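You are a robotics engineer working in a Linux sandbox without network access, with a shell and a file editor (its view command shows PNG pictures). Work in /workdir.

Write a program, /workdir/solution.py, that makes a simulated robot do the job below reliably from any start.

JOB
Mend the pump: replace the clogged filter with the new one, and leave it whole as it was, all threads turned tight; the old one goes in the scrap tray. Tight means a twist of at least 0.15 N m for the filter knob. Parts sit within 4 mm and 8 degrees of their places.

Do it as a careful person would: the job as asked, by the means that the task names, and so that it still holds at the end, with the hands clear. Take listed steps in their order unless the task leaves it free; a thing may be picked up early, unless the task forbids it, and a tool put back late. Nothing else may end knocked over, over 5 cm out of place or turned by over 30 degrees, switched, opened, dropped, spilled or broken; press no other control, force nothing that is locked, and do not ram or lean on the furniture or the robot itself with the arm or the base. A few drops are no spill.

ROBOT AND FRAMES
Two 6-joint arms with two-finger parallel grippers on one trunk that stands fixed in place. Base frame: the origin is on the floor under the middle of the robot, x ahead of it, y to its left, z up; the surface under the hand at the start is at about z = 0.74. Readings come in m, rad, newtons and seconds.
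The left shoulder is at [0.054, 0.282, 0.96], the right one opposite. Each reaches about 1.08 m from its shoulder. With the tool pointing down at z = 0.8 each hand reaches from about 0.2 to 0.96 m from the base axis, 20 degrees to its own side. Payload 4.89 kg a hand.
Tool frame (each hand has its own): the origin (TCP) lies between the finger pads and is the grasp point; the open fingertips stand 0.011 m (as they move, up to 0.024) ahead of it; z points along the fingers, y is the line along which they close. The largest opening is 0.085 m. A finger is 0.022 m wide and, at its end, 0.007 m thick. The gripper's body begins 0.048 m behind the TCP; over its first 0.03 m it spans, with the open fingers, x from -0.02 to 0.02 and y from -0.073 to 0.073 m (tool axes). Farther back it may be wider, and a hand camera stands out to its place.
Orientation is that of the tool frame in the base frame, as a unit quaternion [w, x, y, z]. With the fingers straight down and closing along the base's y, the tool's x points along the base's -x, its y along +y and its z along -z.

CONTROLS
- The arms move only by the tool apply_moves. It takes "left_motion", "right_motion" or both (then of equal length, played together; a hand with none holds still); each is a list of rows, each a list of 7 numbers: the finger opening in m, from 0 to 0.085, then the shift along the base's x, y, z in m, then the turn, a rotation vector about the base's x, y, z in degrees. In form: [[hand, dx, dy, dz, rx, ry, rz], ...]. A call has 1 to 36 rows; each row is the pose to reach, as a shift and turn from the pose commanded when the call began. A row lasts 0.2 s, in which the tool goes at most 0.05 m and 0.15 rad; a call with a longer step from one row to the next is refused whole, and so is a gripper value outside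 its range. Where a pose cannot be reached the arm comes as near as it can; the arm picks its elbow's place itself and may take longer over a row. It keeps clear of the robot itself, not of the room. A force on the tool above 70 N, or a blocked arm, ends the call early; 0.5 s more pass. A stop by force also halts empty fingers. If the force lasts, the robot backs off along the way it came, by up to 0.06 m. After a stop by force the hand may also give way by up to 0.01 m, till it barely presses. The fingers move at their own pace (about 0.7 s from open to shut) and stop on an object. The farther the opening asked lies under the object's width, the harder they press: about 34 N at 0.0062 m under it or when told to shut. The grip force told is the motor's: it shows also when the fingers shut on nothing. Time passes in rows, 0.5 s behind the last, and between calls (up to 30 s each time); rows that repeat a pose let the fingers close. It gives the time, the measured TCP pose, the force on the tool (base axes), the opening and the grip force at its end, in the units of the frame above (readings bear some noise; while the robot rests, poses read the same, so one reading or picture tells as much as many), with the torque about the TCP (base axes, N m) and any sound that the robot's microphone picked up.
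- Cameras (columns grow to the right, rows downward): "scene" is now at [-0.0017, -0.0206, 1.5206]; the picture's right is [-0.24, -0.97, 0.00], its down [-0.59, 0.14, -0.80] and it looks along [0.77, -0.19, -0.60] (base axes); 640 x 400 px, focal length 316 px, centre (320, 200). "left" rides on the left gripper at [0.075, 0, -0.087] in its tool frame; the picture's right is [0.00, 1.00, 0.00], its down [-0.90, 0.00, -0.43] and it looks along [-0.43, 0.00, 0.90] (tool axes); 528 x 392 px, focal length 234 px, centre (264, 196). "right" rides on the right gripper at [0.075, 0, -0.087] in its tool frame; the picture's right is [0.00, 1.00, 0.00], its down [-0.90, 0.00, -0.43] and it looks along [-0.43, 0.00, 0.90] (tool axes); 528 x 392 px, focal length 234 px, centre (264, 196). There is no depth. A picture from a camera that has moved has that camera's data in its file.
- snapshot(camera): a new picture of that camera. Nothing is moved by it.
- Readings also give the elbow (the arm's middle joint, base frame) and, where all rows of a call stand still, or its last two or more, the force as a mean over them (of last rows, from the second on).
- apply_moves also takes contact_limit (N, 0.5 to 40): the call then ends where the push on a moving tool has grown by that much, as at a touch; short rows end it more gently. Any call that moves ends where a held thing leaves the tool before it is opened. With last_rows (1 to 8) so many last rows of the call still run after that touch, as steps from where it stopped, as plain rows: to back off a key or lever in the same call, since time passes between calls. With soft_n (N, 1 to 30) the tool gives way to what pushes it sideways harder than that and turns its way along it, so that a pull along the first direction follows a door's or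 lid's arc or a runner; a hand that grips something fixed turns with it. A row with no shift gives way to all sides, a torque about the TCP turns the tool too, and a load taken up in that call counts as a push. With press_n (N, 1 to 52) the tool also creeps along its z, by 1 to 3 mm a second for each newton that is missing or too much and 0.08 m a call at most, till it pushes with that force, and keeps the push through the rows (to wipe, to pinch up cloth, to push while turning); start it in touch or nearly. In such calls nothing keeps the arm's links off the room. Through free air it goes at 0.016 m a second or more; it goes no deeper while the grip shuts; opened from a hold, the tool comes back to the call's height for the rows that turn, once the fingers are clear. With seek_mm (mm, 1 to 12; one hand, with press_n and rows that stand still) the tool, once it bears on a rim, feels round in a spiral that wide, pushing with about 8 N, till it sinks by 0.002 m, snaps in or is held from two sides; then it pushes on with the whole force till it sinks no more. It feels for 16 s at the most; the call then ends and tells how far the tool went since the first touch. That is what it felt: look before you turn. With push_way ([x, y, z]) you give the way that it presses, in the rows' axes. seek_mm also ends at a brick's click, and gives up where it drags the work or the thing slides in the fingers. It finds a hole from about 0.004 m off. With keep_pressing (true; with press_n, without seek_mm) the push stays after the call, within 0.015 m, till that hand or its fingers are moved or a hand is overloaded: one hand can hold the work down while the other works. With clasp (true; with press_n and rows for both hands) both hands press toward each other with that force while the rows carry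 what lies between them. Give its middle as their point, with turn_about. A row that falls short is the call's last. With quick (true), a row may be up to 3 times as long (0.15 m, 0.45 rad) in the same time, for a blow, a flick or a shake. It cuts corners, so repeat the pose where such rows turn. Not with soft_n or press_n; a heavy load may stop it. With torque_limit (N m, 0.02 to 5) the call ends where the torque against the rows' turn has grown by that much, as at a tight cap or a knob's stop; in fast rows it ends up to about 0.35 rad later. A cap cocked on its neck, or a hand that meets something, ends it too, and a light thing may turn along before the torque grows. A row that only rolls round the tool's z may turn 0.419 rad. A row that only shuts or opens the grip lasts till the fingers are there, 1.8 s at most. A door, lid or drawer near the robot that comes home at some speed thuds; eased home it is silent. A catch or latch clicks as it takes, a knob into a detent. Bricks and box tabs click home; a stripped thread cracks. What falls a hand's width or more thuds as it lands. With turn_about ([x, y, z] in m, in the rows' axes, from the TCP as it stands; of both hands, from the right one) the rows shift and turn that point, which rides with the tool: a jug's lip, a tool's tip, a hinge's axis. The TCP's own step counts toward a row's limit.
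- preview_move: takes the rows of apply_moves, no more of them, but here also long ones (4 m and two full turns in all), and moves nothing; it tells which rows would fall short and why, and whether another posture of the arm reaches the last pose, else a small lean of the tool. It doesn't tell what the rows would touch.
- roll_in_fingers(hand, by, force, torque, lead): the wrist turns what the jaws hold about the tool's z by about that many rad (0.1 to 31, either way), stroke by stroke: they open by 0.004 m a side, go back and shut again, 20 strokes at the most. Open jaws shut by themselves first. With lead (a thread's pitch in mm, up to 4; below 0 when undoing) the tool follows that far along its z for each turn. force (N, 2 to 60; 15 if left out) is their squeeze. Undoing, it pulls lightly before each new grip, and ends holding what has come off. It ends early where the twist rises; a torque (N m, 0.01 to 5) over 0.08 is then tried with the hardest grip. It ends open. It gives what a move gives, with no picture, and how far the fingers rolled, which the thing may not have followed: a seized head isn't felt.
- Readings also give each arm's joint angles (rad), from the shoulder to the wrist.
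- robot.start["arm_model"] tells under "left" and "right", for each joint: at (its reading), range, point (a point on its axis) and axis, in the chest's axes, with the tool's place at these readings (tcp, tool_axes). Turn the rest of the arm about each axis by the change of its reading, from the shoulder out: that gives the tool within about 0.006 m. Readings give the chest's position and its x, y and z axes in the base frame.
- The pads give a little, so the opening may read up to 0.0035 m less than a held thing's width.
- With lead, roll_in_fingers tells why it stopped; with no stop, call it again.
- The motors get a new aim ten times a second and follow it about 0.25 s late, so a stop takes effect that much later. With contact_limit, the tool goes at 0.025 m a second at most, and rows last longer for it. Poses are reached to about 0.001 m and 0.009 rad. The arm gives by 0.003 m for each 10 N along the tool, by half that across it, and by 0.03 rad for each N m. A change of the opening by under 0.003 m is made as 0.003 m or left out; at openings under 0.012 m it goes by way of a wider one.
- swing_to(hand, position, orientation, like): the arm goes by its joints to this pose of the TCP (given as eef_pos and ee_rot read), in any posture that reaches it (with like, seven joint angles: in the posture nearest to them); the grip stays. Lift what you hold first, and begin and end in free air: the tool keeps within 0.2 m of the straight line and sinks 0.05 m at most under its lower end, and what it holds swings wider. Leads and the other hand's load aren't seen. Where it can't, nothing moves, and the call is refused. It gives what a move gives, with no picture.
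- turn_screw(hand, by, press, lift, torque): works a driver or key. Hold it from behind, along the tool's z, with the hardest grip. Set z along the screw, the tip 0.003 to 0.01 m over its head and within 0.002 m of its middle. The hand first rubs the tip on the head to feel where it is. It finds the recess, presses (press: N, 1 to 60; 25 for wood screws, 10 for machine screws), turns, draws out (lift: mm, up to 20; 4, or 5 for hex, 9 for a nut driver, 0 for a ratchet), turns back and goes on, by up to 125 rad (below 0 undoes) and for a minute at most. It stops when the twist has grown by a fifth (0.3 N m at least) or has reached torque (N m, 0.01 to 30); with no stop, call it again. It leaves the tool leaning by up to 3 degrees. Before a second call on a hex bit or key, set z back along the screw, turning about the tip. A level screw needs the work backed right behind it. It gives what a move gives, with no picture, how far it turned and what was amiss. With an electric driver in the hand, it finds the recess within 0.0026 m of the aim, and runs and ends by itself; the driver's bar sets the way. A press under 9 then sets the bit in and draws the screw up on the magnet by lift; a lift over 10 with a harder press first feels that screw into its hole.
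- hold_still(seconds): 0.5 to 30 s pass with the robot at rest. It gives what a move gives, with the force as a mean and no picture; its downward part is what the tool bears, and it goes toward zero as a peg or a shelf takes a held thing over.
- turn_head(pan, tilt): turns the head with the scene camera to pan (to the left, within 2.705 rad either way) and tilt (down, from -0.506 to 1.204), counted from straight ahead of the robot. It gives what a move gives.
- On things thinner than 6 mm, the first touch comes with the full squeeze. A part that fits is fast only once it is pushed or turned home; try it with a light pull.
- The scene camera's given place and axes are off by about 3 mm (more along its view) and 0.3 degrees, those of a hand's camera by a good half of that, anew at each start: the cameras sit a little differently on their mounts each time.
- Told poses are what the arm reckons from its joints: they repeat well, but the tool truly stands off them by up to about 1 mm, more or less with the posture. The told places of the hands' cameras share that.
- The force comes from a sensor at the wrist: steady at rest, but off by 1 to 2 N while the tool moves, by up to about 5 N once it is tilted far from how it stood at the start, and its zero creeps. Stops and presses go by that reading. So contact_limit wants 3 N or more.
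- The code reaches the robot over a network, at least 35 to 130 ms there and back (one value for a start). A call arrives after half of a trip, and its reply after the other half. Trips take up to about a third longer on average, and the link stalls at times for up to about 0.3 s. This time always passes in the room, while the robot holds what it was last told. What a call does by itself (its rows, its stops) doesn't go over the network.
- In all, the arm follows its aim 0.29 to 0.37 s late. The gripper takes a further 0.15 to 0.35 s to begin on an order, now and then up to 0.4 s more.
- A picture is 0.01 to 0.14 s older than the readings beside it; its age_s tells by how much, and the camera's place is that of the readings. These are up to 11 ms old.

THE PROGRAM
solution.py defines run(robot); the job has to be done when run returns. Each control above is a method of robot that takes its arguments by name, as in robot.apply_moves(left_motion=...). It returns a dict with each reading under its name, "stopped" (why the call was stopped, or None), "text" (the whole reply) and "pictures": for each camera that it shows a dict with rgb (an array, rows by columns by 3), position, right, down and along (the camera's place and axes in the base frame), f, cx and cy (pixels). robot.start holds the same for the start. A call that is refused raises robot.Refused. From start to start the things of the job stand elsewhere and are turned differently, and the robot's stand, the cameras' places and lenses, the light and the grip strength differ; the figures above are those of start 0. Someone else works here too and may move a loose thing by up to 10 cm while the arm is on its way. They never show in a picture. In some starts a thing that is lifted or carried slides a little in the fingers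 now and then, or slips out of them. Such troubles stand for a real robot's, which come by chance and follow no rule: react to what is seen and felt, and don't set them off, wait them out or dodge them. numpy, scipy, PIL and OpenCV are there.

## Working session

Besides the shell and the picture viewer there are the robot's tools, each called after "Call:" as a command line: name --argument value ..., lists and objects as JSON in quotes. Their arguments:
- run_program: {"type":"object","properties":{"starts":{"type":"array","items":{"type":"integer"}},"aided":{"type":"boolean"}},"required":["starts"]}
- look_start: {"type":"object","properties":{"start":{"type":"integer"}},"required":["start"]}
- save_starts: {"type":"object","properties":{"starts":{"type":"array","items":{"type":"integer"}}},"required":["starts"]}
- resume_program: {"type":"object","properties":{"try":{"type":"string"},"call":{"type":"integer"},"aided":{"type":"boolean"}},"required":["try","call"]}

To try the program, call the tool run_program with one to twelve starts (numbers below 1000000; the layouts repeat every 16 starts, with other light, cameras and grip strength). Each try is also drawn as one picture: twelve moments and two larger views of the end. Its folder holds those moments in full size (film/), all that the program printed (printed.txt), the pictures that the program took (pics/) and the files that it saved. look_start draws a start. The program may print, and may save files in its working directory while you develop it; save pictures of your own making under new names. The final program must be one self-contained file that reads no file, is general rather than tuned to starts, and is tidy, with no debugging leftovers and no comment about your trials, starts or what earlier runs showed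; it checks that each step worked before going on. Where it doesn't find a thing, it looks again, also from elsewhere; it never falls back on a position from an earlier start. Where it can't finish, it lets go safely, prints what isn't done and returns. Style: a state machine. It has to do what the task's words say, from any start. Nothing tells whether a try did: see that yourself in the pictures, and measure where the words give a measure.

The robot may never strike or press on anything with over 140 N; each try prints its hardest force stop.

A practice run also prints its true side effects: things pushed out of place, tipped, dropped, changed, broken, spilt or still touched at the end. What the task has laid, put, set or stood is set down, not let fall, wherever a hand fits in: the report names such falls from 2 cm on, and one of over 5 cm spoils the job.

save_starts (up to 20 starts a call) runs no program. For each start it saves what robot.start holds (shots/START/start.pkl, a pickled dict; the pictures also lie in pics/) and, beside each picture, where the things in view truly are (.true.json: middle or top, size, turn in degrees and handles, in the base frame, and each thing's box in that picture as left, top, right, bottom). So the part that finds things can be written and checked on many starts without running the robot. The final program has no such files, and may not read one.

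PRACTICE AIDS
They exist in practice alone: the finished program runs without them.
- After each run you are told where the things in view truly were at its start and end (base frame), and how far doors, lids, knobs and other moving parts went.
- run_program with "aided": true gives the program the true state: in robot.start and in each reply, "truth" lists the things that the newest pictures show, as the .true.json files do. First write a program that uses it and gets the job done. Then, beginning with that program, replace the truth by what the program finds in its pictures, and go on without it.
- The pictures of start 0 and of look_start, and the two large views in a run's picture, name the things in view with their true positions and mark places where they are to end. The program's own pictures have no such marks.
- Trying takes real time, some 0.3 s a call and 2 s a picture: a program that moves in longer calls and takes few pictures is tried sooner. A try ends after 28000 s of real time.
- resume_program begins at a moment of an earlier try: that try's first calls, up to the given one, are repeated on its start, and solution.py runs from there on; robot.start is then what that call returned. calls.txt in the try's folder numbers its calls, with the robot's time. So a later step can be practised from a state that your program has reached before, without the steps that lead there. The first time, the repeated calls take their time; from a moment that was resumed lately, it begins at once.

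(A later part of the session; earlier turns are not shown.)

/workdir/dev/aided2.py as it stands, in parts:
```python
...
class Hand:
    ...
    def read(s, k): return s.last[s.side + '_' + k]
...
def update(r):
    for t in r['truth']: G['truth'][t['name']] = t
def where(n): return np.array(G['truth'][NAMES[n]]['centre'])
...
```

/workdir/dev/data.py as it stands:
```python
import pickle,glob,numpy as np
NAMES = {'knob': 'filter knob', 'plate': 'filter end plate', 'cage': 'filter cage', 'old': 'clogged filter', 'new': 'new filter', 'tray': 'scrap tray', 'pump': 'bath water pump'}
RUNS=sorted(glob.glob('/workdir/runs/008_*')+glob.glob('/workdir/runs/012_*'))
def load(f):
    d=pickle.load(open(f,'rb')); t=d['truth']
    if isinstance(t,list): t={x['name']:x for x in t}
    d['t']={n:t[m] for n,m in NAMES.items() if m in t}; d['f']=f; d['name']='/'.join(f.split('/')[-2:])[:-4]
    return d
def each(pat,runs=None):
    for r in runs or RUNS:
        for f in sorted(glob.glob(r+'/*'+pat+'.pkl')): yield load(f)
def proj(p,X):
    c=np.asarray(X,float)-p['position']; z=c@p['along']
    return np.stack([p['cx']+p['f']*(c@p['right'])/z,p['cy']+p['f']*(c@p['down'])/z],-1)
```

```bash
cd /workdir; cat > dev/vis.py <<'E'
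from collections import namedtuple

import cv2
import numpy as np
from scipy.spatial.transform import Rotation

UP = np.array([0., 0., 1.])
EX, EY = np.array([1., 0., 0.]), np.array([0., 1., 0.])
TABLE, BOARD, TRAY_FLOOR, ROD_TIP = 0.740, 0.754, 0.758, 0.871

# rings: outline as (radius, height); bores: heights of the faces that show a hole;
# tint: weights of the log colour step from background to part (None: any step).
Part = namedtuple('Part', 'name rings bores tint seat')
DARK, BLUE, WHITE = (-.4, -.35, -.25), (-.6, 0., .6), (.25, .25, .6)
FELT = ((.019, 0.), (.019, .034))
KNOB = Part('knob', ((.0145, 0.), (.0145, .014), (.009, .017), (.002, .018)), (0.,), DARK, .866)
PLATE = Part('end plate', ((.025, 0.), (.025, .004), (.013, .014)), (0., .014), BLUE, .852)
CAGE = Part('cage', ((.0235, 0.), (.0235, .038)), (.038,), WHITE, .814)
OLD = Part('clogged filter', FELT, (0., .034), None, .814)
NEW = Part('new filter', FELT, (0., .034), WHITE, .814)
Pose = namedtuple('Pose', 'centre axis')


def unit(v):
    return v / np.linalg.norm(v, axis=-1, keepdims=True)


def height(part):
    return part.rings[-1][1]


def radius(part):
    return part.rings[0][0]


def ring(part, pose, r, h, n=48):
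    """Points on a circle of radius r at height h above the part's foot."""
    u = unit(np.cross(pose.axis, EX if abs(pose.axis[0]) < .7 else EY))
    a = np.linspace(0, 2 * np.pi, n, endpoint=False)[:, None]
    return (pose.centre + (h - height(part) / 2) * pose.axis
            + r * (np.cos(a) * u + np.sin(a) * np.cross(pose.axis, u)))


def tip_ahead(opening):
    return float(np.interp(opening, [0, .02, .03, .04, .05, .06, .07, .085],
                           [.0237, .0239, .0232, .0222, .0205, .0186, .0159, .0107]))


def corners(x, y, z):
    return np.stack(np.meshgrid(x, y, z), -1).reshape(-1, 3)


class Picture:
    """A camera picture in log colour, with a mask of what may be trusted."""

    def __init__(self, shot, shift=0.):
        self.axes = np.array([shot['right'], shot['down'], shot['along']], float)
        self.origin = np.array(shot['position'], float) + shift
        self.f, self.middle = shot['f'], np.array([shot['cx'] - .5, shot['cy'] - .5])
        self.rgb = cv2.GaussianBlur(shot['rgb'].astype(np.float32), (0, 0), .6)
        self.clear = np.ones(self.rgb.shape[:2], np.uint8)

    def project(self, points):
        q = (points - self.origin) @ self.axes.T
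        return self.middle + self.f * q[..., :2] / np.maximum(q[..., 2:], 1e-3)

    def hide(self, points):
        outline = cv2.convexHull(np.clip(self.project(points), -5000, 5000).round().astype(np.int32))
        cv2.fillConvexPoly(self.clear, outline, 0)

    def hide_gripper(self, position, rotation, opening):
        tip, half = tip_ahead(opening), opening / 2
        pad = corners((-.012, .012), (half, half + .009), (tip + .001, tip - .04))
        link = corners((-.015, .015), (half + .001, half + .02), (tip - .036, tip - .05))
        knuckle = corners((-.02, .02), (half + .004, half + .036), (tip - .042, tip - .05))
        body = corners((-.02, .02), (.012, .075), (-.06, -.065))
        for flip in ([1, 1, 1], [1, -1, 1]):
            for solid in (pad, link, np.vstack([knuckle, body])):
                self.hide(position + (solid * flip) @ rotation.T)
        self.hide(position + corners((-.02, .022), (-.04, .04), (-.046, -.065)) @ rotation.T)

    def sample(self, pixels):
        """Log colour at the pixels, and whether each of them is in view."""
        grid = pixels.reshape(-1, pixels.shape[-2], 2).astype(np.float32)
        colour = cv2.remap(self.rgb, grid, None, cv2.INTER_LINEAR, borderMode=cv2.BORDER_REPLICATE)
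        seen = cv2.remap(self.clear, grid, None, cv2.INTER_NEAREST) > 0
        return np.log(colour + 12).reshape(*pixels.shape[:-1], 3), seen.reshape(pixels.shape[:-1])

    def colour(self, points):
        """Median log colour of those points that are in view."""
        colour, seen = self.sample(self.project(points))
        return np.median(colour[seen] if seen.any() else colour, axis=0)


def contrast(tint, step):
    return np.linalg.norm(step, axis=-1) / 1.7 if tint is None else step @ np.array(tint)


def outline(picture, points, n):
    """Evenly spaced points of the silhouette of a convex body, with their outward image normals."""
    pixels = picture.project(points)
    order = cv2.convexHull(pixels.astype(np.float32), returnPoints=False)[:, 0]
    order = np.append(order, order[0])
    sides = np.diff(pixels[order], axis=0)
    length = np.append(0, np.cumsum(np.linalg.norm(sides, axis=1)))
    at = (np.arange(n) + .5) / n * length[-1]
    normals = unit(sides[np.searchsorted(length, at) - 1]) @ np.array([[0, -1], [1, 0]])
    return np.stack([np.interp(at, length, c) for c in points[order].T], 1), normals


def find_edges(picture, points, normals, tint, reach):
    """Offset (pixels) and strength of the best edge along each normal; strength is NaN out of view."""
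    t = np.arange(-reach - 1, reach + 1.01, .5)
    colour, seen = picture.sample(picture.project(points)[:, None] + t[:, None] * normals[:, None])
    step = contrast(tint, colour[:, :-4] - colour[:, 4:]) * (seen[:, :-4] & seen[:, 4:])
    t, rows = t[2:-2], np.arange(len(points))
    k = np.clip(np.argmax(step * np.exp(-.5 * (t / reach) ** 2), axis=1), 1, len(t) - 2)
    near = np.clip(k[:, None] + np.arange(-2, 3), 0, len(t) - 1)
    sharp = np.linalg.norm(np.exp(colour[:, :-4]) - np.exp(colour[:, 4:]), axis=-1)
    weight = (np.maximum(step, 0) * sharp)[rows[:, None], near] + 1e-9
    mid = seen.shape[1] // 2
    return (weight * t[near]).sum(1) / weight.sum(1), np.where(seen[:, mid - 2:mid + 3].all(1), step[rows, k], np.nan)


def facing_end(picture, part, pose):
    """Height above the foot of the end face that is turned to the camera."""
    return height(part) if (picture.origin - pose.centre) @ pose.axis > 0 else 0.


def fit(picture, part, pose, shifts, turns=(), reach=6., bore=False):
    """Slide the part's outline onto the picture's edges.

    shifts and turns are the free directions and axes, each scaled by its expected error.
    Gives the pose and the share of the visible outline that lies on an edge.
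    """
    total, score = np.zeros(len(shifts) + len(turns)), 0.
    for reach in (reach, reach, max(reach / 2, 2.), max(reach / 2, 2.), 2., 2., 2.):
        points, normals = outline(picture, np.vstack([ring(part, pose, *r) for r in part.rings]), 80)
        offset, strength = find_edges(picture, points, normals, part.tint, np.ceil(reach))
        visible = np.isfinite(strength)
        if visible.sum() < 16:
            return pose, 0.
        score = np.sum((np.clip(strength / .25, 0, 1) * np.exp(-.5 * (offset / .8) ** 2))[visible]) / max(visible.sum(), 32)
        if bore and reach <= 3:
            hole = outline(picture, ring(part, pose, .0035, facing_end(picture, part, pose)), 16)
            found = find_edges(picture, *hole, DARK, 2.)
            points, normals, offset, strength = map(np.concatenate, zip((points, normals, offset, strength), (*hole, *found)))
        weight = np.clip(np.nan_to_num(strength) / .25, 0, 1) / (1 + (offset / (.3 * reach)) ** 2) ** 2
        depth = (points - picture.origin) @ picture.axes[2]
        slope = np.sum(normals * (picture.project(points) - picture.middle), axis=1)
        pull = (picture.f * normals @ picture.axes[:2] - slope[:, None] * picture.axes[2]) / depth[:, None]
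        jac = np.stack([pull @ s for s in shifts]
                       + [np.sum(pull * np.cross(a, points - pose.centre), axis=1) for a in turns], 1)
        step = np.linalg.solve(jac.T @ (weight[:, None] * jac) + np.eye(len(total)), jac.T @ (weight * offset) - total)
        total += step
        turn = step[len(shifts):] @ np.reshape(turns, (-1, 3))
        pose = Pose(pose.centre + step[:len(shifts)] @ np.array(shifts), Rotation.from_rotvec(turn).apply(pose.axis))
    return pose, score


def bore_darkness(picture, part, pose):
    """How much darker the middle of the facing end is than the face around it."""
    h = facing_end(picture, part, pose)
    return float(np.mean(picture.colour(ring(part, pose, .0075, h)) - picture.colour(ring(part, pose, .0016, h))))
E
cat >> dev/data.py <<'E'
from scipy.spatial.transform import Rotation
def hand(d):
    r=d['read']; s=d['side']; q=r[s+'_ee_rot']
    return np.array(r[s+'_eef_pos']),Rotation.from_quat([q[1],q[2],q[3],q[0]]).as_matrix(),r[s+'_gripper_width']
def picture(V,d,off=np.zeros(3)):
    if 'scene' in d['f']: return V.Picture(d['pic'])
    p,R,w=hand(d); pic=V.Picture(d['pic'],R@off); pic.hide_gripper(p,R,w); return pic
def draw(V,d,pic,items,half=50,sc=3,text='',at=None):
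    import cv2
    from PIL import Image, ImageDraw
    c=pic.project(items[0][1].centre if at is None else at); x0,y0=int(c[0]-half),int(c[1]-half)
    rgb=d['pic']['rgb'].astype(float); rgb=255*(rgb/255)**.75; rgb[pic.clear==0]=rgb[pic.clear==0]*.7+[0,50,0]
    im=Image.fromarray(rgb.clip(0,255).astype(np.uint8)).crop((x0,y0,x0+2*half,y0+2*half)).resize((int(2*half*sc),)*2,Image.BICUBIC); D=ImageDraw.Draw(im)
    for part,pose in items:
        pts,_=V.outline(pic,np.vstack([V.ring(part,pose,*r) for r in part.rings]),60)
        pts=np.vstack([pts,V.ring(part,pose,.0035,V.facing_end(pic,part,pose),10)])
        for u,v in (pic.project(pts)-[x0,y0]+.5)*sc: D.rectangle((u-.5,v-.5,u+.5,v+.5),fill=(255,0,255))
    D.text((2,2),d['name'][4:]+'\n'+text,fill=(255,255,0)); return im
def sheet(ims,cols,out):
    from PIL import Image
    w=ims[0].width; h=ims[0].height; W=Image.new('RGB',(w*cols,h*((len(ims)+cols-1)//cols)))
    for k,i in enumerate(ims): W.paste(i,((k%cols)*w,(k//cols)*h))
    W.save(out)
E
cat > /tmp/t1.py <<'E'
import sys; sys.path.insert(0,'/workdir/dev')
from data import *
import vis as V
from vis import *
np.set_printoptions(precision=1,suppress=True,linewidth=200)
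ims=[]
for run in RUNS:
    ds=[d for pat in ('001_survey','pump0','pump1','pump2','knob_pre','plate_above') for d in list(each(pat,[run]))[:1]]
    P=np.array(ds[0]['t']['knob']['centre'])*[1,1,0]; out=[]
    for d in ds:
        pic=picture(V,d)
        pose,s=fit(pic,PLATE,Pose(P+.859*UP,UP),[.01*EX,.01*EY])
        pk,sk=fit(pic,KNOB,Pose(P+.875*UP,UP),[.01*EX,.01*EY])
        out.append('%s%.2f%s%.2f'%((pose.centre-P)[:2]*1e3,s,(pk.centre-P)[:2]*1e3,sk))
        if run[-2:] in('t5','11') and '012' not in run or run.endswith('t3'): ims.append(draw(V,d,pic,[(PLATE,pose),(KNOB,pk)],70,2))
    print(run[-11:],' '.join(out))
sheet(ims,6,'/workdir/m1.png')
E
python /tmp/t1.py
```

```text
/008_start1 [4.3 2.2]0.71[2.5 2.1]0.70 [3.5 2.1]0.66[2.  1.5]0.43 [-1.   3.1]0.61[-0.9  2.7]0.71 [ 2.  -1.5]0.58[ 1.9 -1.4]0.54 [1.8 2. ]0.61[1.3 1.3]0.65 [2.9 1.8]0.89[ 1.2 -0.8]0.18
008_start11 [ 3.2 -1.1]0.60[ 3. -1.]0.76 [ 1.6 -0.6]0.49[ 1.6 -0.1]0.43 [1.  1.3]0.58[0.1 1.9]0.50 [-1.1 -1.4]0.61[-0.5 -1.5]0.38 [ 1.2 -0.5]0.38[1.9 0. ]0.37 [ 1.3 -0.4]0.43[-0.2 -1.3]0.22
008_start14 [ 3.9 -0.2]0.70[ 2.7 -0.2]0.68 [ 3.2 -0.7]0.70[ 1.5 -0.7]0.52 [1.4 2.5]0.66[1.4 2.4]0.66 [-0.4 -2.2]0.68[-0.1 -1.8]0.51 [ 2.5 -0.6]0.63[ 2.  -0.3]0.56 [ 2.6 -0.6]0.91[ 1.3 -0.4]0.21
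/008_start5 [2.5 0.5]0.67[0.9 0.3]0.75 [2.  0.5]0.68[-0.   0.2]0.51 [-0.1  0.4]0.62[-0.2  0.2]0.77 [ 1.1 -0.7]0.60[ 0.4 -0.2]0.63 [1.  0.4]0.63[-0.6  0.3]0.69 [1.1 0.2]0.89[-0.2  0.5]0.17
012_start10 [2.8 1.1]0.72[1.2 0.7]0.69 [1.6 1. ]0.71[0.2 0.5]0.64 [-0.5  1.3]0.67[-0.8  0.6]0.70 [ 1.4 -0.4]0.64[ 1.  -0.7]0.59 [1.2 1. ]0.66[0.6 0.4]0.62 [1.7 0.3]0.90[-3.5 -0.2]0.24
012_start11 [ 3.1 -1. ]0.58[ 3.1 -1.2]0.75 [ 1.6 -0.8]0.49[ 1.5 -0.3]0.42 [1.2 1.9]0.58[0.4 2.4]0.51 [-1.1 -1.5]0.58[-0.2 -1.2]0.34 [ 1.4 -0.6]0.36[ 1.8 -0.2]0.36 [ 1.3 -1.4]0.48[-0.8 -1.2]0.23
012_start12 [-0.9  0.6]0.75[-2.1  0. ]0.86 [-1.4  0.2]0.69[-2.  -0.3]0.69 [ 0.3 -0.9]0.65[ 0.2 -1. ]0.70 [-1.3  1.9]0.62[-1.4  1.8]0.65 [-1.7  0.1]0.65[-1.9 -0.4]0.66 [-1.1 -0.7]0.89[2.  0.2]0.21
012_start13 [2.7 0.3]0.72[ 1.1 -0.1]0.75 [1.7 1. ]0.69[0.5 0.8]0.52 [-0.4  1.2]0.61[-0.1  1.1]0.73 [ 0.5 -0.1]0.62[ 0.7 -0.2]0.53 [0.8 1.1]0.60[0.5 0.5]0.67 [1.7 1.2]0.91[-0.3 -0.7]0.19
012_start14 [ 3.9 -0.2]0.69[ 2.7 -0.2]0.68 [ 3.4 -0.6]0.68[ 1.5 -0.6]0.49 [1.5 2.4]0.64[1.4 2.4]0.65 [-0.4 -2.2]0.66[ 0.1 -1.7]0.51 [ 2.2 -0.6]0.65[ 1.7 -0.2]0.53
/012_start2 [ 0.1 -0.5]0.77[-1.4 -0.8]0.82 [-1.  -1.1]0.70[-2.4 -0.4]0.56 [ 0.6 -1.5]0.61[ 0.5 -2.2]0.74 [-0.5  1.4]0.60[-0.9  2.1]0.74 [-1.1 -0.7]0.69[-2.7 -0.9]0.73
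/012_start3 [ 0.4 -0.8]0.72[-0.8 -1.1]0.71 [ 0.1 -0.7]0.69[-0.5 -0.6]0.63 [ 0.9 -0.3]0.67[ 1.  -0.3]0.67 [-1.1  0.4]0.65[-0.4  0.8]0.44 [-0.1 -0.4]0.66[-0.3 -0.7]0.57 [-0.3 -1.2]0.86[-0.9 -0.9]0.25
/012_start4 [ 1.  -1.2]0.72[ 0.  -1.4]0.83 [ 0.3 -1.1]0.64[-0.9 -1.5]0.75 [1.1 0.1]0.61[ 0.6 -0.9]0.69 [-0.8 -1. ]0.51[-1.3 -0.4]0.70 [ 0.3 -1. ]0.59[-1.2 -1.2]0.70 [ 0.3 -1.1]0.86[ 0.6 -0.6]0.26
/012_start6 [2.6 1.1]0.68[1.5 0.9]0.89 [1.3 1.5]0.60[1.1 1.2]0.63 [-1.7  1.3]0.62[-1.7  1.5]0.63 [ 0.9 -0.9]0.65[ 0.4 -1.4]0.53 [0.8 1.1]0.56[0.9 0.2]0.49 [1.3 1.7]0.68[ 1.3 -0.3]0.17
/012_start7 [ 0.5 -0.9]0.69[-0.4 -1.1]0.75 [-0.1 -0.6]0.64[-0.6 -0.7]0.62 [ 0.9 -1.1]0.63[ 0.8 -1.1]0.71 [-0.4  0.4]0.64[-0.3  0.1]0.60 [-0.4 -0.7]0.62[-0.4 -0.6]0.57 [ 0.  -1.2]0.82[ 1.1 -0.9]0.26
/012_start8 [ 1.5 -1.6]0.70[-0.2 -1.9]0.74 [ 0.6 -1.9]0.67[-0.7 -2.1]0.54 [ 2.7 -1.2]0.63[ 2.2 -1.9]0.69 [-0.9  0.2]0.57[-1.1  0.7]0.61 [ 0.5 -2. ]0.63[-1.2 -2.2]0.69 [ 0.1 -1.6]0.85[ 0.6 -1.1]0.29
/012_start9 [ 0.9 -0.5]0.71[-0.4 -0.6]0.62 [-0.2 -1. ]0.65[-1.4 -0.6]0.60 [ 0.1 -0.9]0.62[-0.1 -1.3]0.67 [-1.  -0.1]0.60[-0.6 -0. ]0.49 [-0.3 -0.4]0.65[-0.9 -1. ]0.68 [-0.6  0.2]0.86[ 1.5 -0. ]0.20
```

View /workdir/m1.png

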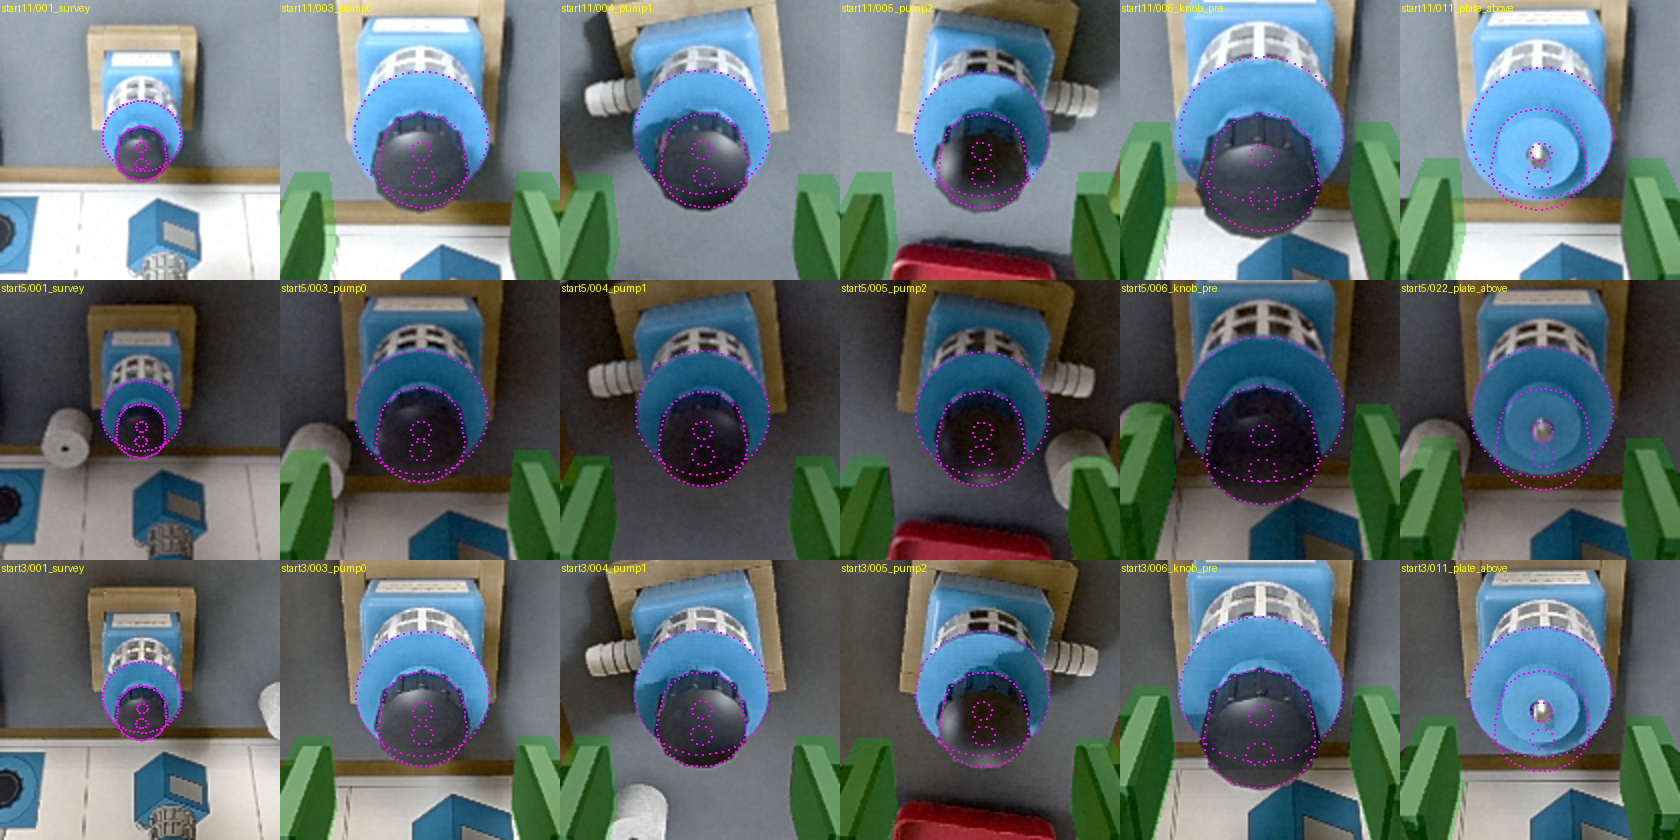

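```bash
cd /workdir; python - <<'E'
s=open('dev/vis.py').read()
a=s.index('def fit('); b=s.index('def bore_darkness')
s=s[:a]+'''def surface(part, pose):
    return np.vstack([ring(part, pose, *r) for r in part.rings])


def match(picture, part, pose, reach, bore=False):
    """Compare a part's outline with the picture.

    Gives the outline points, the pixels each moves outward per metre of shift, the offsets
    to the edges found, their weights, and the share of the visible outline that lies on an edge.
    """
    points, normals = outline(picture, surface(part, pose), 80)
    offset, strength = find_edges(picture, points, normals, part.tint, np.ceil(reach))
    support = np.clip(strength / .25, 0, 1) * np.exp(-.5 * (offset / .9) ** 2)
    score = np.nansum(support) / max(np.isfinite(support).sum(), 32)
    if bore and reach <= 3:
        hole = outline(picture, ring(part, pose, .0035, facing_end(picture, part, pose)), 16)
        both = zip((points, normals, offset, strength), (*hole, *find_edges(picture, *hole, DARK, 2.)))
        points, normals, offset, strength = map(np.concatenate, both)
    weight = np.clip(np.nan_to_num(strength) / .25, 0, 1) / (1 + (offset / (.5 * reach)) ** 2) ** 2
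    depth = (points - picture.origin) @ picture.axes[2]
    slope = np.sum(normals * (picture.project(points) - picture.middle), axis=1)
    pull = (picture.f * normals @ picture.axes[:2] - slope[:, None] * picture.axes[2]) / depth[:, None]
    return points, pull, offset, weight, score


def narrowing(reach):
    return [reach] * 2 + [max(reach / 2, 2.)] * 2 + [2.] * 4


def solve(jacobian, offset, weight, total):
    """One weighted least squares step for unknowns with a unit normal prior."""
    return np.linalg.solve(jacobian.T @ (weight[:, None] * jacobian) + np.eye(len(total)),
                           jacobian.T @ (weight * offset) - total)


def fit(picture, part, pose, shifts, turns=(), reach=6., bore=False):
    """Slide a part's outline onto the picture's edges; gives the pose and its score.

    shifts and turns are the free directions and axes, each scaled by its expected error.
    """
    total = np.zeros(len(shifts) + len(turns))
    for reach in narrowing(reach):
        points, pull, offset, weight, score = match(picture, part, pose, reach, bore)
        columns = [pull @ s for s in shifts] + [np.sum(pull * np.cross(a, points - pose.centre), 1) for a in turns]
        step = solve(np.stack(columns, 1), offset, weight, total)
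        total += step
        turn = Rotation.from_rotvec(step[len(shifts):] @ np.reshape(turns, (-1, 3)))
        pose = Pose(pose.centre + step[:len(shifts)] @ np.array(shifts), turn.apply(pose.axis))
    return pose, score


def seated(part, pump):
    return Pose(pump + (part.seat + height(part) / 2) * UP, UP)


def calibrate(views, pump, spread=.003):
    """Pump axis and camera mounting error (tool axes) from (picture, tool rotation) views of the end plate."""
    total = np.zeros(5)
    for reach in narrowing(8.):
        rows = []
        for picture, rotation in views:
            place = pump + .01 * np.append(total[:2], 0) - spread * rotation @ total[2:]
            _, pull, offset, weight, score = match(picture, PLATE, seated(PLATE, place), reach)
            rows.append((np.hstack([.01 * pull[:, :2], -spread * pull @ rotation]), offset, weight, [score]))
        jacobian, offset, weight, scores = map(np.concatenate, zip(*rows))
        total += solve(jacobian, offset, weight, total)
    return pump + .01 * np.append(total[:2], 0), spread * total[2:], scores


'''+s[b:]
open('dev/vis.py','w').write(s)
E
cat > /tmp/t2.py <<'E'
import sys; sys.path.insert(0,'/workdir/dev')
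from data import *
import vis as V
from vis import *
np.set_printoptions(precision=1,suppress=True,linewidth=200,floatmode='fixed',sign=' ')
cal={}
for run in RUNS:
    ds=[d for pat in ('pump0','pump1','pump2','knob_pre','001_survey') for d in list(each(pat,[run]))[:1]]
    P=np.array(ds[0]['t']['knob']['centre'])*[1,1,0]; views=[]
    for d in ds:
        pic=picture(V,d); pic.hide(surface(KNOB._replace(rings=((.017,0),(.017,.018))),seated(KNOB,P))); views.append((pic,hand(d)[1]))
    p,off,sc=calibrate(views,P+[.003,-.002,0]); out=[]
    p3,off3,_=calibrate(views[:3],P+[.003,-.002,0])
    cal[run]=(ds[0]['side'],off,p)
    for d in ds+list(each('plate_above',[run]))[:1]+list(each('plate_pre',[run]))[:1]:
        pic=picture(V,d,off)
        if 'plate' not in d['name']: pic.hide(surface(KNOB._replace(rings=((.017,0),(.017,.018))),seated(KNOB,P)))
        pose,s=fit(pic,PLATE,seated(PLATE,p),[.01*EX,.01*EY],reach=4)
        out.append('%s'%((pose.centre-p)[:2]*1e3))
    print(run[-11:],ds[0]['side'][0],(p-P)[:2]*1e3,off*1e3,(off3-off)*1e3,'%.2f'%sc.min(),''.join(out))
pickle.dump(cal,open('/tmp/cal.pkl','wb'))
E
python /tmp/t2.py
```

```text
/008_start1 r [ 0.5  0.5] [ 2.9 -1.5  0.2] [ 0.1  0.0 -0.5] 0.81 [ 0.2  0.0][-0.2 -0.3][-0.2  0.3][-0.1  0.0][ 0.8  0.3][-0.5 -0.2][-1.3 -0.1]
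008_start11 l [ 0.0  0.2] [-0.3  1.0  5.6] [ 0.5  0.1 -1.4] 0.78 [ 0.2  0.2][ 0.0 -0.3][-0.3 -0.1][-0.2 -0.1][ 0.6  0.5][-0.3 -0.3][-0.7 -0.5]
008_start14 r [ 0.3  0.4] [ 2.6  1.0  0.4] [ 0.0 -0.0 -0.1] 0.85 [ 0.3 -0.1][-0.2 -0.1][-0.1  0.2][-0.3 -0.1][ 0.9  0.4][-0.4 -0.0][-1.0 -0.1]
/008_start5 r [ 0.5  0.1] [ 1.3 -0.5  0.1] [ 0.1 -0.0 -0.3] 0.83 [ 0.3 -0.0][-0.2 -0.0][ 0.0  0.2][-0.4 -0.1][ 0.6  0.1][-0.7 -0.3][-1.0  0.2]
012_start10 r [ 0.4  0.1] [ 0.8 -0.9  1.0] [ 0.1 -0.0 -0.6] 0.84 [ 0.1  0.1][-0.2  0.0][-0.1  0.3][-0.2 -0.1][ 0.9  0.2][-0.0 -0.7][-0.7 -0.6]
012_start11 l [-0.1  0.4] [ 0.1  1.2  4.9] [ 0.2  0.0 -0.6] 0.81 [ 0.1  0.2][ 0.2 -0.2][-0.2 -0.1][-0.2 -0.2][ 0.5  0.5][-0.3 -0.2][-0.8 -0.0]
012_start12 l [-0.2  0.9] [-1.5  0.7  0.4] [ 0.1  0.0 -0.3] 0.81 [ 0.2  0.1][ 0.1 -0.3][-0.2 -0.2][-0.3 -0.0][ 0.4  0.6][ 0.4 -0.9][-0.7 -0.5]
012_start13 r [ 0.4  0.6] [ 0.8 -0.4  1.4] [-0.0  0.0 -0.3] 0.81 [ 0.1  0.0][-0.3 -0.2][-0.3  0.4][ 0.1  0.1][ 0.8 -0.6][-0.3  0.2][-1.2  0.6]
012_start14 r [ 0.4  0.5] [ 2.5  1.0  0.6] [ 0.0 -0.0 -0.3] 0.85 [ 0.4 -0.1][-0.2 -0.4][-0.2  0.3][-0.4 -0.1][ 0.7  0.4]
/012_start2 r [ 0.3  0.0] [-1.5  0.8  0.5] [-0.0  0.0 -0.1] 0.77 [-0.1 -0.2][-0.0  0.2][ 0.1  0.3][-0.2 -0.1][ 0.8  0.3]
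/012_start3 r [ 0.2  0.5] [-0.8  1.0  1.4] [ 0.0  0.0  0.0] 0.82 [ 0.2  0.0][ 0.1 -0.2][-0.2  0.0][-0.1  0.1][ 0.1 -0.2][-0.4 -0.6][-0.9 -0.6]
/012_start4 l [-0.2 -0.2] [ 1.0  0.9 -1.4] [ 0.2  0.1 -0.7] 0.79 [-0.1  0.0][ 0.2 -0.1][-0.2 -0.2][-0.2  0.1][ 0.7  0.0][ 0.1  0.1][ 0.2  0.2]
/012_start6 l [-0.3  0.1] [ 0.2 -1.4  3.1] [ 0.1 -0.0 -0.2] 0.81 [ 0.4  0.3][ 0.0 -0.3][-0.2 -0.0][-0.5 -0.0][ 0.8 -0.1][ 0.1  0.7][-0.9  0.5]
/012_start7 l [ 0.6 -0.0] [-1.2  0.6  1.3] [ 0.1  0.0 -0.3] 0.83 [ 0.1  0.2][ 0.1 -0.3][-0.2 -0.2][-0.3  0.1][ 0.4 -0.1][-0.0 -0.5][-0.8 -0.3]
/012_start8 l [ 1.1 -0.1] [-0.5  1.8  0.0] [ 0.1  0.0 -0.5] 0.80 [ 0.0 -0.0][-0.0 -0.2][-0.2  0.1][-0.1 -0.1][ 0.9  0.3][-0.4  0.3][-0.2 -0.1]
/012_start9 r [-0.1 -0.2] [-1.0  0.4  2.3] [ 0.0  0.1 -0.3] 0.81 [ 0.1 -0.2][-0.0 -0.2][-0.3  0.2][-0.1  0.3][ 0.8  0.3][-0.9  1.0][-1.7  1.0]
```

```bash
cd /workdir; cat > /tmp/t3.py <<'E'
import sys; sys.path.insert(0,'/workdir/dev')
from data import *
import vis as V
from vis import *
np.set_printoptions(precision=2,suppress=True,linewidth=200,floatmode='fixed',sign=' ')
cal=pickle.load(open('/tmp/cal.pkl','rb'))
PART=dict(knob=KNOB,plate=PLATE,cage=CAGE,old=OLD,new=NEW)
def resid(n,pat,bore=False):
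    part=PART[n]; acc=[[] for _ in range(8)]; E=[];S=[];B=[]
    for d in each(pat):
        run=d['f'].rsplit('/',1)[0]; side,off,p=cal[run]
        if d['side']!=side or d['t'][n]['tilt']>0: continue
        pic=picture(V,d,off); c=np.array(d['t'][n]['centre'])
        if abs(hand(d)[1][2,2])<.999: continue
        if n=='plate' and d['t']['knob']['centre'][2]>.87 : pic.hide(surface(KNOB._replace(rings=((.017,0),(.017,.018))),seated(KNOB,p)))
        pose,s=fit(pic,part,Pose(c,UP),[.01*EX,.01*EY],reach=4)
        pb,_=fit(pic,part,Pose(c,UP),[.01*EX,.01*EY,.01*UP],reach=4)
        R=hand(d)[1]; e=(R.T@(pose.centre-c))*[-1,1,-1]; E.append([*e[:2],(pb.centre-c)[2]]); S.append(s)
        pts,pull,o,w,_=match(pic,part,pose,2.)
        q=(pts-pose.centre)@R; ang=np.degrees(np.arctan2(q[:,1],q[:,0]))
        for k in range(8):
            m=(np.abs((ang-45*k+180)%360-180)<22.5)&(w>.3)
            if m.sum()>2: acc[k].append(np.median(o[m]/np.linalg.norm(pull[m],axis=1))*1e3)
        B.append(bore_darkness(pic,part,pose))
    E=np.array(E)*1e3
    print((n+' '+pat).ljust(20),len(E),'err',E.mean(0),E.std(0),'sc %.2f %.2f'%(np.min(S),np.mean(S)),'bore %.2f %.2f'%(min(B),max(B)),'res(front..)',np.array([np.mean(a) if a else 9 for a in acc]))
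for n,pats in dict(plate=['001_survey','pump0','knob_pre','plate_above','plate_pre','plate_parked','plate_near','plate_on'],knob=['pump0','knob_pre','knob_parked','knob_above','knob_near'],cage=['cage_above','cage_pre','cage_parked','cage_near','cage_on'],old=['old_above','old_pre','old_grip','old_parked'],new=['001_survey','new_above','new_near','new_pre','new_grip','new_on']).items():
    for p in pats:
        try: resid(n,p)
        except Exception as e: print(n,p,e)
E
python /tmp/t3.py 2>&1 | grep -v Warn
```

```text
plate 001_survey     16 err [ 0.90  0.41  4.01] [ 0.44  0.44  1.49] sc 0.86 0.91 bore -0.13 0.07 res(front..) [ 0.01 -0.24  0.60 -0.14  9.00  0.20  0.25  0.08]
plate pump0          16 err [ 0.38  0.28  0.29] [ 0.35  0.37  0.54] sc 0.89 0.91 bore -0.06 0.11 res(front..) [-0.06 -0.05  0.08  9.00  9.00  9.00  0.03  0.05]
plate knob_pre       29 err [-0.01  0.13 -0.22] [ 0.30  0.25  0.44] sc 0.00 0.49 bore -0.30 0.03 res(front..) [ 0.05 -0.07 -0.02  9.00  9.00 -0.29  0.02 -0.06]
plate plate_above    27 err [-0.13  0.38  0.91] [ 0.56  0.52  1.15] sc 0.86 0.93 bore -0.30 1.50 res(front..) [ 0.02 -0.04  0.13  0.07  0.04 -0.03  0.13  0.05]
plate plate_pre      27 err [-0.61  0.29 -1.62] [ 0.46  0.50  1.20] sc 0.62 0.81 bore -0.46 1.45 res(front..) [-0.07 -0.11  9.00 -0.03 -0.20 -0.14 -0.14 -0.03]
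plate plate_parked   13 err [-0.35  0.13  0.26] [ 0.47  0.36  0.92] sc 0.89 0.95 bore 0.89 1.56 res(front..) [-0.04 -0.05  0.12  0.07  0.04 -0.04  0.10  0.05]
plate plate_near     12 err [-0.25  0.16  0.10] [ 0.61  0.41  1.13] sc 0.85 0.95 bore 0.90 1.59 res(front..) [-0.03 -0.07  0.08  0.01  0.02 -0.05  0.07  0.02]
plate plate_on       12 err [ 0.19  0.54  0.42] [ 0.48  0.49  0.68] sc 0.85 0.91 bore -0.29 0.26 res(front..) [-0.00 -0.08  0.15  0.01  0.08 -0.07  0.16  0.04]
knob pump0           16 err [-0.91  0.05  1.89] [ 0.42  0.37  4.45] sc 0.50 0.65 bore 0.01 0.09 res(front..) [-0.27 -0.05  0.24  0.01 -0.20  0.01  0.15 -0.07]
knob knob_pre        29 err [-0.94  0.04  0.74] [ 0.52  0.42  1.03] sc 0.33 0.71 bore -0.11 0.06 res(front..) [-0.12 -0.00  0.15  0.01  0.02  0.05  0.14  0.06]
knob knob_parked     14 err [-0.57  0.34  2.52] [ 0.42  0.36  0.90] sc 0.68 0.78 bore -0.03 0.09 res(front..) [-0.05  0.12  0.36  0.10  0.05  0.16  0.15  0.14]
knob knob_above      15 err [-0.55  0.73  3.34] [ 0.45  0.85  4.78] sc 0.39 0.81 bore -0.03 0.11 res(front..) [ 0.04  0.16  0.14  0.24  0.13  0.15  0.11  0.34]
knob knob_near       14 err [-0.56  0.38  2.10] [ 0.46  0.47  0.97] sc 0.11 0.72 bore -0.01 0.10 res(front..) [-0.06  0.09  0.37  0.06  0.06  0.13  0.18  0.14]
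cage cage_above      16 err [-0.56  0.22  1.83] [ 0.40  0.49  1.67] sc 0.85 0.91 bore 0.49 1.65 res(front..) [ 0.34  0.16  0.20  0.29  0.21  0.14  0.13  0.35]
cage cage_pre        15 err [-0.88  0.19 -0.53] [ 0.54  0.36  0.69] sc 0.56 0.83 bore 0.36 1.25 res(front..) [-0.02 -0.01 -0.10 -0.07 -0.05 -0.09 -0.14  0.03]
cage cage_parked     8 err [-0.73  0.16  0.76] [ 0.30  0.46  0.82] sc 0.85 0.92 bore 0.55 1.42 res(front..) [ 0.22  0.16  0.05  0.24  0.18  0.05  0.03  0.25]
cage cage_near       8 err [-0.60  0.02  0.22] [ 0.48  0.45  0.93] sc 0.90 0.93 bore 0.43 1.61 res(front..) [ 0.16  0.05 -0.02  0.13  0.11 -0.07 -0.07  0.19]
cage cage_on         7 err [-0.55  0.13  1.53] [ 0.54  0.36  0.88] sc 0.86 0.89 bore 0.45 0.74 res(front..) [ 0.38  0.24  0.22  0.30  0.20  0.15  0.14  0.36]
old old_above        8 err [-0.88  0.28 -1.37] [ 0.48  0.59  0.59] sc 0.80 0.87 bore 0.30 0.71 res(front..) [-0.09 -0.13 -0.15  0.01 -0.15 -0.15 -0.12 -0.02]
old old_pre          8 err [-1.08  0.13 -1.16] [ 0.48  0.36  0.44] sc 0.65 0.75 bore 0.01 0.48 res(front..) [-0.04 -0.09 -0.08 -0.21 -0.21 -0.23 -0.11 -0.04]
old old_grip         8 err [-0.50 -0.36 -2.94] [ 0.30  0.60  1.63] sc 0.35 0.41 bore -0.13 0.27 res(front..) [ 0.19 -0.12  0.02  9.00  0.05  9.00  9.00 -0.02]
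old old_parked       7 err [-0.64  0.32  0.31] [ 0.53  0.38  0.91] sc 0.89 0.94 bore 1.03 1.26 res(front..) [-0.07 -0.03  0.13  0.02  0.01 -0.00  0.14 -0.01]
new 001_survey       16 err [-0.62 -0.28  4.02] [ 0.74  0.71  1.97] sc 0.91 0.95 bore 0.32 1.65 res(front..) [ 0.23  0.22  0.15  0.48  0.48  0.28  0.29  0.32]
new new_above        8 err [-0.34 -0.14  3.72] [ 0.35  0.44  0.82] sc 0.88 0.91 bore 1.34 2.31 res(front..) [ 0.37  0.24  0.43  0.54  0.30  0.27  0.28  0.31]
new new_near         8 err [-0.64 -0.11  0.80] [ 0.34  0.22  0.56] sc 0.89 0.94 bore 1.21 2.49 res(front..) [ 0.09  0.02  0.19  0.21  0.01  0.06  0.12  0.06]
new new_pre          8 err [-0.90 -0.19 -0.16] [ 0.48  0.30  0.48] sc 0.79 0.92 bore 0.57 2.40 res(front..) [-0.04 -0.03 -0.02 -0.04 -0.02 -0.09  0.00 -0.03]
new new_grip         8 err [-0.85 -0.37 -1.74] [ 0.41  1.72  0.90] sc 0.28 0.43 bore 0.15 1.11 res(front..) [ 0.09 -0.09  9.00 -0.04 -0.01  0.02 -0.36 -0.08]
new new_on           8 err [-0.58 -0.02  1.28] [ 0.42  0.29  0.60] sc 0.86 0.90 bore 0.42 0.70 res(front..) [ 0.16  0.12  0.12  0.33  0.04  0.14  0.06  0.14]
```

```bash
cd /workdir; python - <<'E'
s=open('dev/vis.py').read()
s=s.replace("""    sharp = np.linalg.norm(np.exp(colour[:, :-4]) - np.exp(colour[:, 4:]), axis=-1)
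    weight = (np.maximum(step, 0) * sharp)[rows[:, None], near] + 1e-9
""","""    light = np.exp(GAMMA * colour)
    weight = (np.sum((light[:, :-4] - light[:, 4:]) ** 2, axis=-1) * (step > 0))[rows[:, None], near] ** POW + 1e-9
""").replace("Pose = namedtuple","GAMMA=1.;POW=1.\nPose = namedtuple").replace("np.arange(-2, 3)","np.arange(-3, 4)")
open('dev/vis.py','w').write(s)
E
cat > /tmp/t4.py <<'E'
import sys; sys.path.insert(0,'/workdir/dev')
from data import *
import vis as V
from vis import *
np.set_printoptions(precision=1,suppress=True,linewidth=250,floatmode='fixed',sign=' ')
G=dict(plate=['001_survey','pump0','plate_above','plate_pre','plate_near'],knob=['pump0','knob_pre','knob_above','knob_near'],cage=['cage_above','cage_pre','cage_near'],old=['old_above','old_pre'],new=['001_survey','new_above','new_near','new_pre'])
D={(n,p):list(each(p)) for n in G for p in G[n]}
C={run:[d for pat in ('pump0','pump1','pump2','knob_pre','001_survey') for d in list(each(pat,[run]))[:1]] for run in RUNS}
def evaluate(tag,**parts):
    PART=dict(knob=KNOB,plate=PLATE,cage=CAGE,old=OLD,new=NEW); PART.update(parts); V.PLATE=PART['plate']; cal={}; PE=[]
    for run,ds in C.items():
        P=np.array(ds[0]['t']['knob']['centre'])*[1,1,0]; views=[]
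        for d in ds:
            pic=picture(V,d); pic.hide(surface(KNOB._replace(rings=((.017,0),(.017,.018))),seated(KNOB,P))); views.append((pic,hand(d)[1]))
        p,off,sc=calibrate(views,P); cal[run]=(ds[0]['side'],off,p); PE.append([*(p-P)[:2],*off])
    print(tag,'pump,off',np.mean(PE,0)*1e3)
    line=''
    for (n,pat),ds in D.items():
        E=[];S=[]
        for d in ds:
            side,off,p=cal[d['f'].rsplit('/',1)[0]]
            if d['side']!=side or d['t'][n]['tilt']>0 or abs(hand(d)[1][2,2])<.999: continue
            if pat=='knob_pre' and d['t']['knob']['centre'][2]>.8 and 0: continue
            pic=picture(V,d,off); c=np.array(d['t'][n]['centre'])
            if n=='plate' and d['t']['knob']['centre'][2]>.87 : pic.hide(surface(KNOB._replace(rings=((.017,0),(.017,.018))),seated(KNOB,p)))
            pose,s=fit(pic,PART[n],Pose(c,UP),[.01*EX,.01*EY],reach=4)
            pb,_=fit(pic,PART[n],Pose(c,UP),[.01*EX,.01*EY,.01*UP],reach=4)
            R=hand(d)[1]; e=(R.T@(pose.centre-c))*[-1,1,-1]; E.append([e[0],(pb.centre-c)[2]]); S.append(s)
        line+=' %s:%s%.2f'%((n[0]+'.'+pat.split('_')[-1])[:7],np.median(E,0)*1e3,np.median(S))
    print(line); return cal
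if __name__=='__main__':
  for g,p in ((1,1),(1,.5),(2.2,1),(2.2,.5)):
    V.GAMMA,V.POW=g,p; evaluate((g,p))
E
python /tmp/t4.py 2>&1 | grep -v Warn
```

```text
(1, 1) pump,off [ 0.1  0.1  0.4  0.4  0.8]
 p.surve:[ 0.9  2.1]0.94 p.pump0:[ 0.3  0.1]0.92 p.above:[-0.2  0.3]0.94 p.pre:[-0.7 -0.7]0.88 p.near:[-0.3 -0.0]0.97 k.pump0:[-0.8  1.9]0.64 k.pre:[-0.5  2.3]0.66 k.above:[-0.3  6.2]0.86 k.near:[-0.3  3.6]0.72 c.above:[-0.4  1.1]0.93 c.pre:[-0.9 -0.1]0.87 c.near:[-0.5  0.4]0.96 o.above:[-0.7 -0.8]0.91 o.pre:[-0.8 -0.7]0.81 n.surve:[-0.1  2.1]0.97 n.above:[-0.2  2.3]0.95 n.near:[-0.4  0.5]0.96 n.pre:[-0.7 -0.1]0.95
(1, 0.5) pump,off [ 0.2  0.2  0.4  0.4  1.1]
 p.surve:[ 0.9  3.0]0.93 p.pump0:[ 0.4  0.1]0.92 p.above:[-0.3  0.4]0.94 p.pre:[-0.7 -1.4]0.84 p.near:[-0.3  0.1]0.97 k.pump0:[-0.8  1.4]0.65 k.pre:[-0.6  1.6]0.70 k.above:[-0.4  5.2]0.88 k.near:[-0.5  3.0]0.77 c.above:[-0.4  1.3]0.93 c.pre:[-1.0 -0.2]0.87 c.near:[-0.6  0.4]0.95 o.above:[-0.9 -1.0]0.90 o.pre:[-1.0 -1.0]0.78 n.surve:[-0.2  2.4]0.97 n.above:[-0.3  2.8]0.94 n.near:[-0.5  0.6]0.96 n.pre:[-0.8 -0.2]0.95
(2.2, 1) pump,off [ 0.1  0.0  0.5  0.3  0.2]
 p.surve:[ 0.7  0.9]0.95 p.pump0:[ 0.2 -0.1]0.92 p.above:[-0.2  0.2]0.95 p.pre:[-0.4 -0.3]0.92 p.near:[-0.1 -0.5]0.96 k.pump0:[-0.5  3.2]0.59 k.pre:[-0.2  3.8]0.55 k.above:[-0.3 10.5]0.76 k.near:[-0.0  5.9]0.59 c.above:[-0.2  0.4]0.95 c.pre:[-0.5 -0.0]0.91 c.near:[-0.3 -0.0]0.96 o.above:[-0.2 -0.3]0.93 o.pre:[-0.4 -0.1]0.86 n.surve:[ 0.3 -1.5]0.98 n.above:[-0.0 -0.2]0.97 n.near:[-0.2 -0.2]0.97 n.pre:[-0.4 -0.2]0.94
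(2.2, 0.5) pump,off [ 0.1  0.1  0.5  0.4  0.6]
 p.surve:[ 0.8  2.1]0.94 p.pump0:[ 0.3  0.0]0.93 p.above:[-0.2  0.4]0.95 p.pre:[-0.6 -0.7]0.90 p.near:[-0.2 -0.3]0.97 k.pump0:[-0.7  2.7]0.65 k.pre:[-0.4  2.9]0.63 k.above:[-0.4  8.4]0.84 k.near:[-0.3  4.8]0.68 c.above:[-0.4  0.8]0.94 c.pre:[-0.8 -0.1]0.87 c.near:[-0.5  0.1]0.96 o.above:[-0.6 -0.5]0.92 o.pre:[-0.7 -0.5]0.85 n.surve:[ 0.0  0.5]0.98 n.above:[-0.2  0.9]0.97 n.near:[-0.4  0.1]0.97 n.pre:[-0.6 -0.2]0.94
```

```bash
cd /workdir; sed -i 's/GAMMA=1.;POW=1./GAMMA=2.2;POW=1./' dev/vis.py; cat > /tmp/t5.py <<'E'
import sys; sys.path.insert(0,'/tmp')
from t4 import *
from scipy.optimize import least_squares
cal=evaluate('base',plate=PLATE._replace(rings=((.0247,0),(.025,.0006),(.025,.0036),(.0247,.004),(.013,.014))))
cal=evaluate('base')
# knob outline measurements
obs=[]
for pat in ('knob_pre','knob_parked','knob_near','knob_above','pump1','pump2'):
    for d in each(pat):
        side,off,p=cal[d['f'].rsplit('/',1)[0]]
        if d['side']!=side or d['t']['knob']['tilt']>0: continue
        pic=picture(V,d,off); K=KNOB._replace(rings=((.0148,0),(.015,.014),(.009,.017),(.002,.018)))
        pose,s=fit(pic,K,Pose(np.array(d['t']['knob']['centre']),UP),[.01*EX,.01*EY],reach=4)
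        pts,nr=outline(pic,surface(K,pose),80); o,st=find_edges(pic,pts,nr,DARK,2.); m=st>.2
        obs.append((pic,np.array(d['t']['knob']['centre']),pose,(pic.project(pts)+o[:,None]*nr)[m],nr[m]))
def mk(x): return KNOB._replace(rings=((x[0],0),(x[1],x[2]),(x[3],.0165),(.002,.018)))
def res(x):
    K=mk(x*1e-3); out=[]
    for pic,c,pose,uv,nr in obs:
        S=pic.project(surface(K,Pose(c,UP))); r=(uv*nr).sum(1)-(S@nr.T).max(0)
        A=np.vstack([nr,np.eye(2)*1.0]); t=np.linalg.lstsq(A,np.append(r,[0,0]),rcond=None)[0]
        out.append(np.append(r,[0,0])-A@t)
    return np.concatenate(out)
r=least_squares(res,[14.5,15,14,10],loss='soft_l1',f_scale=.4,diff_step=1e-3); print(np.round(r.x,2).tolist(),np.std(r.fun))
evaluate('fit',knob=mk(r.x*1e-3))
E
python /tmp/t5.py 2>&1 | grep -v Warn
```

```text
base pump,off [ 0.0  0.0  0.2  0.3  0.7]
 p.surve:[ 0.4  1.4]0.95 p.pump0:[ 0.2 -0.0]0.93 p.above:[-0.1  0.5]0.95 p.pre:[-0.4  0.3]0.91 p.near:[ 0.0 -0.1]0.97 k.pump0:[-0.5  3.0]0.61 k.pre:[-0.3  3.3]0.58 k.above:[-0.1 10.1]0.77 k.near:[ 0.0  5.6]0.61 c.above:[-0.2  0.1]0.95 c.pre:[-0.5 -0.5]0.87 c.near:[-0.2 -0.5]0.95 o.above:[-0.1 -0.8]0.93 o.pre:[-0.4 -0.6]0.85 n.surve:[ 0.3 -1.9]0.98 n.above:[ 0.1 -0.6]0.97 n.near:[-0.2 -0.6]0.96 n.pre:[-0.4 -0.6]0.91
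base pump,off [ 0.1  0.0  0.5  0.3  0.2]
 p.surve:[ 0.7  0.9]0.95 p.pump0:[ 0.2 -0.1]0.92 p.above:[-0.2  0.2]0.95 p.pre:[-0.4 -0.3]0.92 p.near:[-0.1 -0.5]0.96 k.pump0:[-0.5  3.2]0.59 k.pre:[-0.2  3.8]0.55 k.above:[-0.3 10.5]0.76 k.near:[-0.0  5.9]0.59 c.above:[-0.2  0.4]0.95 c.pre:[-0.5 -0.0]0.91 c.near:[-0.3 -0.0]0.96 o.above:[-0.2 -0.3]0.93 o.pre:[-0.4 -0.1]0.86 n.surve:[ 0.3 -1.5]0.98 n.above:[-0.0 -0.2]0.97 n.near:[-0.2 -0.2]0.97 n.pre:[-0.4 -0.2]0.94
[15.38, 15.64, 12.44, 10.0] 0.588900500490866
fit pump,off [ 0.1  0.0  0.5  0.3  0.2]
 p.surve:[ 0.7  0.9]0.95 p.pump0:[ 0.2 -0.1]0.92 p.above:[-0.2  0.2]0.95 p.pre:[-0.4 -0.3]0.92 p.near:[-0.1 -0.5]0.96 k.pump0:[ 0.1 -0.9]0.67 k.pre:[ 0.3  1.1]0.81 k.above:[-0.1 -1.2]0.92 k.near:[ 0.1  0.3]0.87 c.above:[-0.2  0.4]0.95 c.pre:[-0.5 -0.0]0.91 c.near:[-0.3 -0.0]0.96 o.above:[-0.2 -0.3]0.93 o.pre:[-0.4 -0.1]0.86 n.surve:[ 0.3 -1.5]0.98 n.above:[-0.0 -0.2]0.97 n.near:[-0.2 -0.2]0.97 n.pre:[-0.4 -0.2]0.94
```

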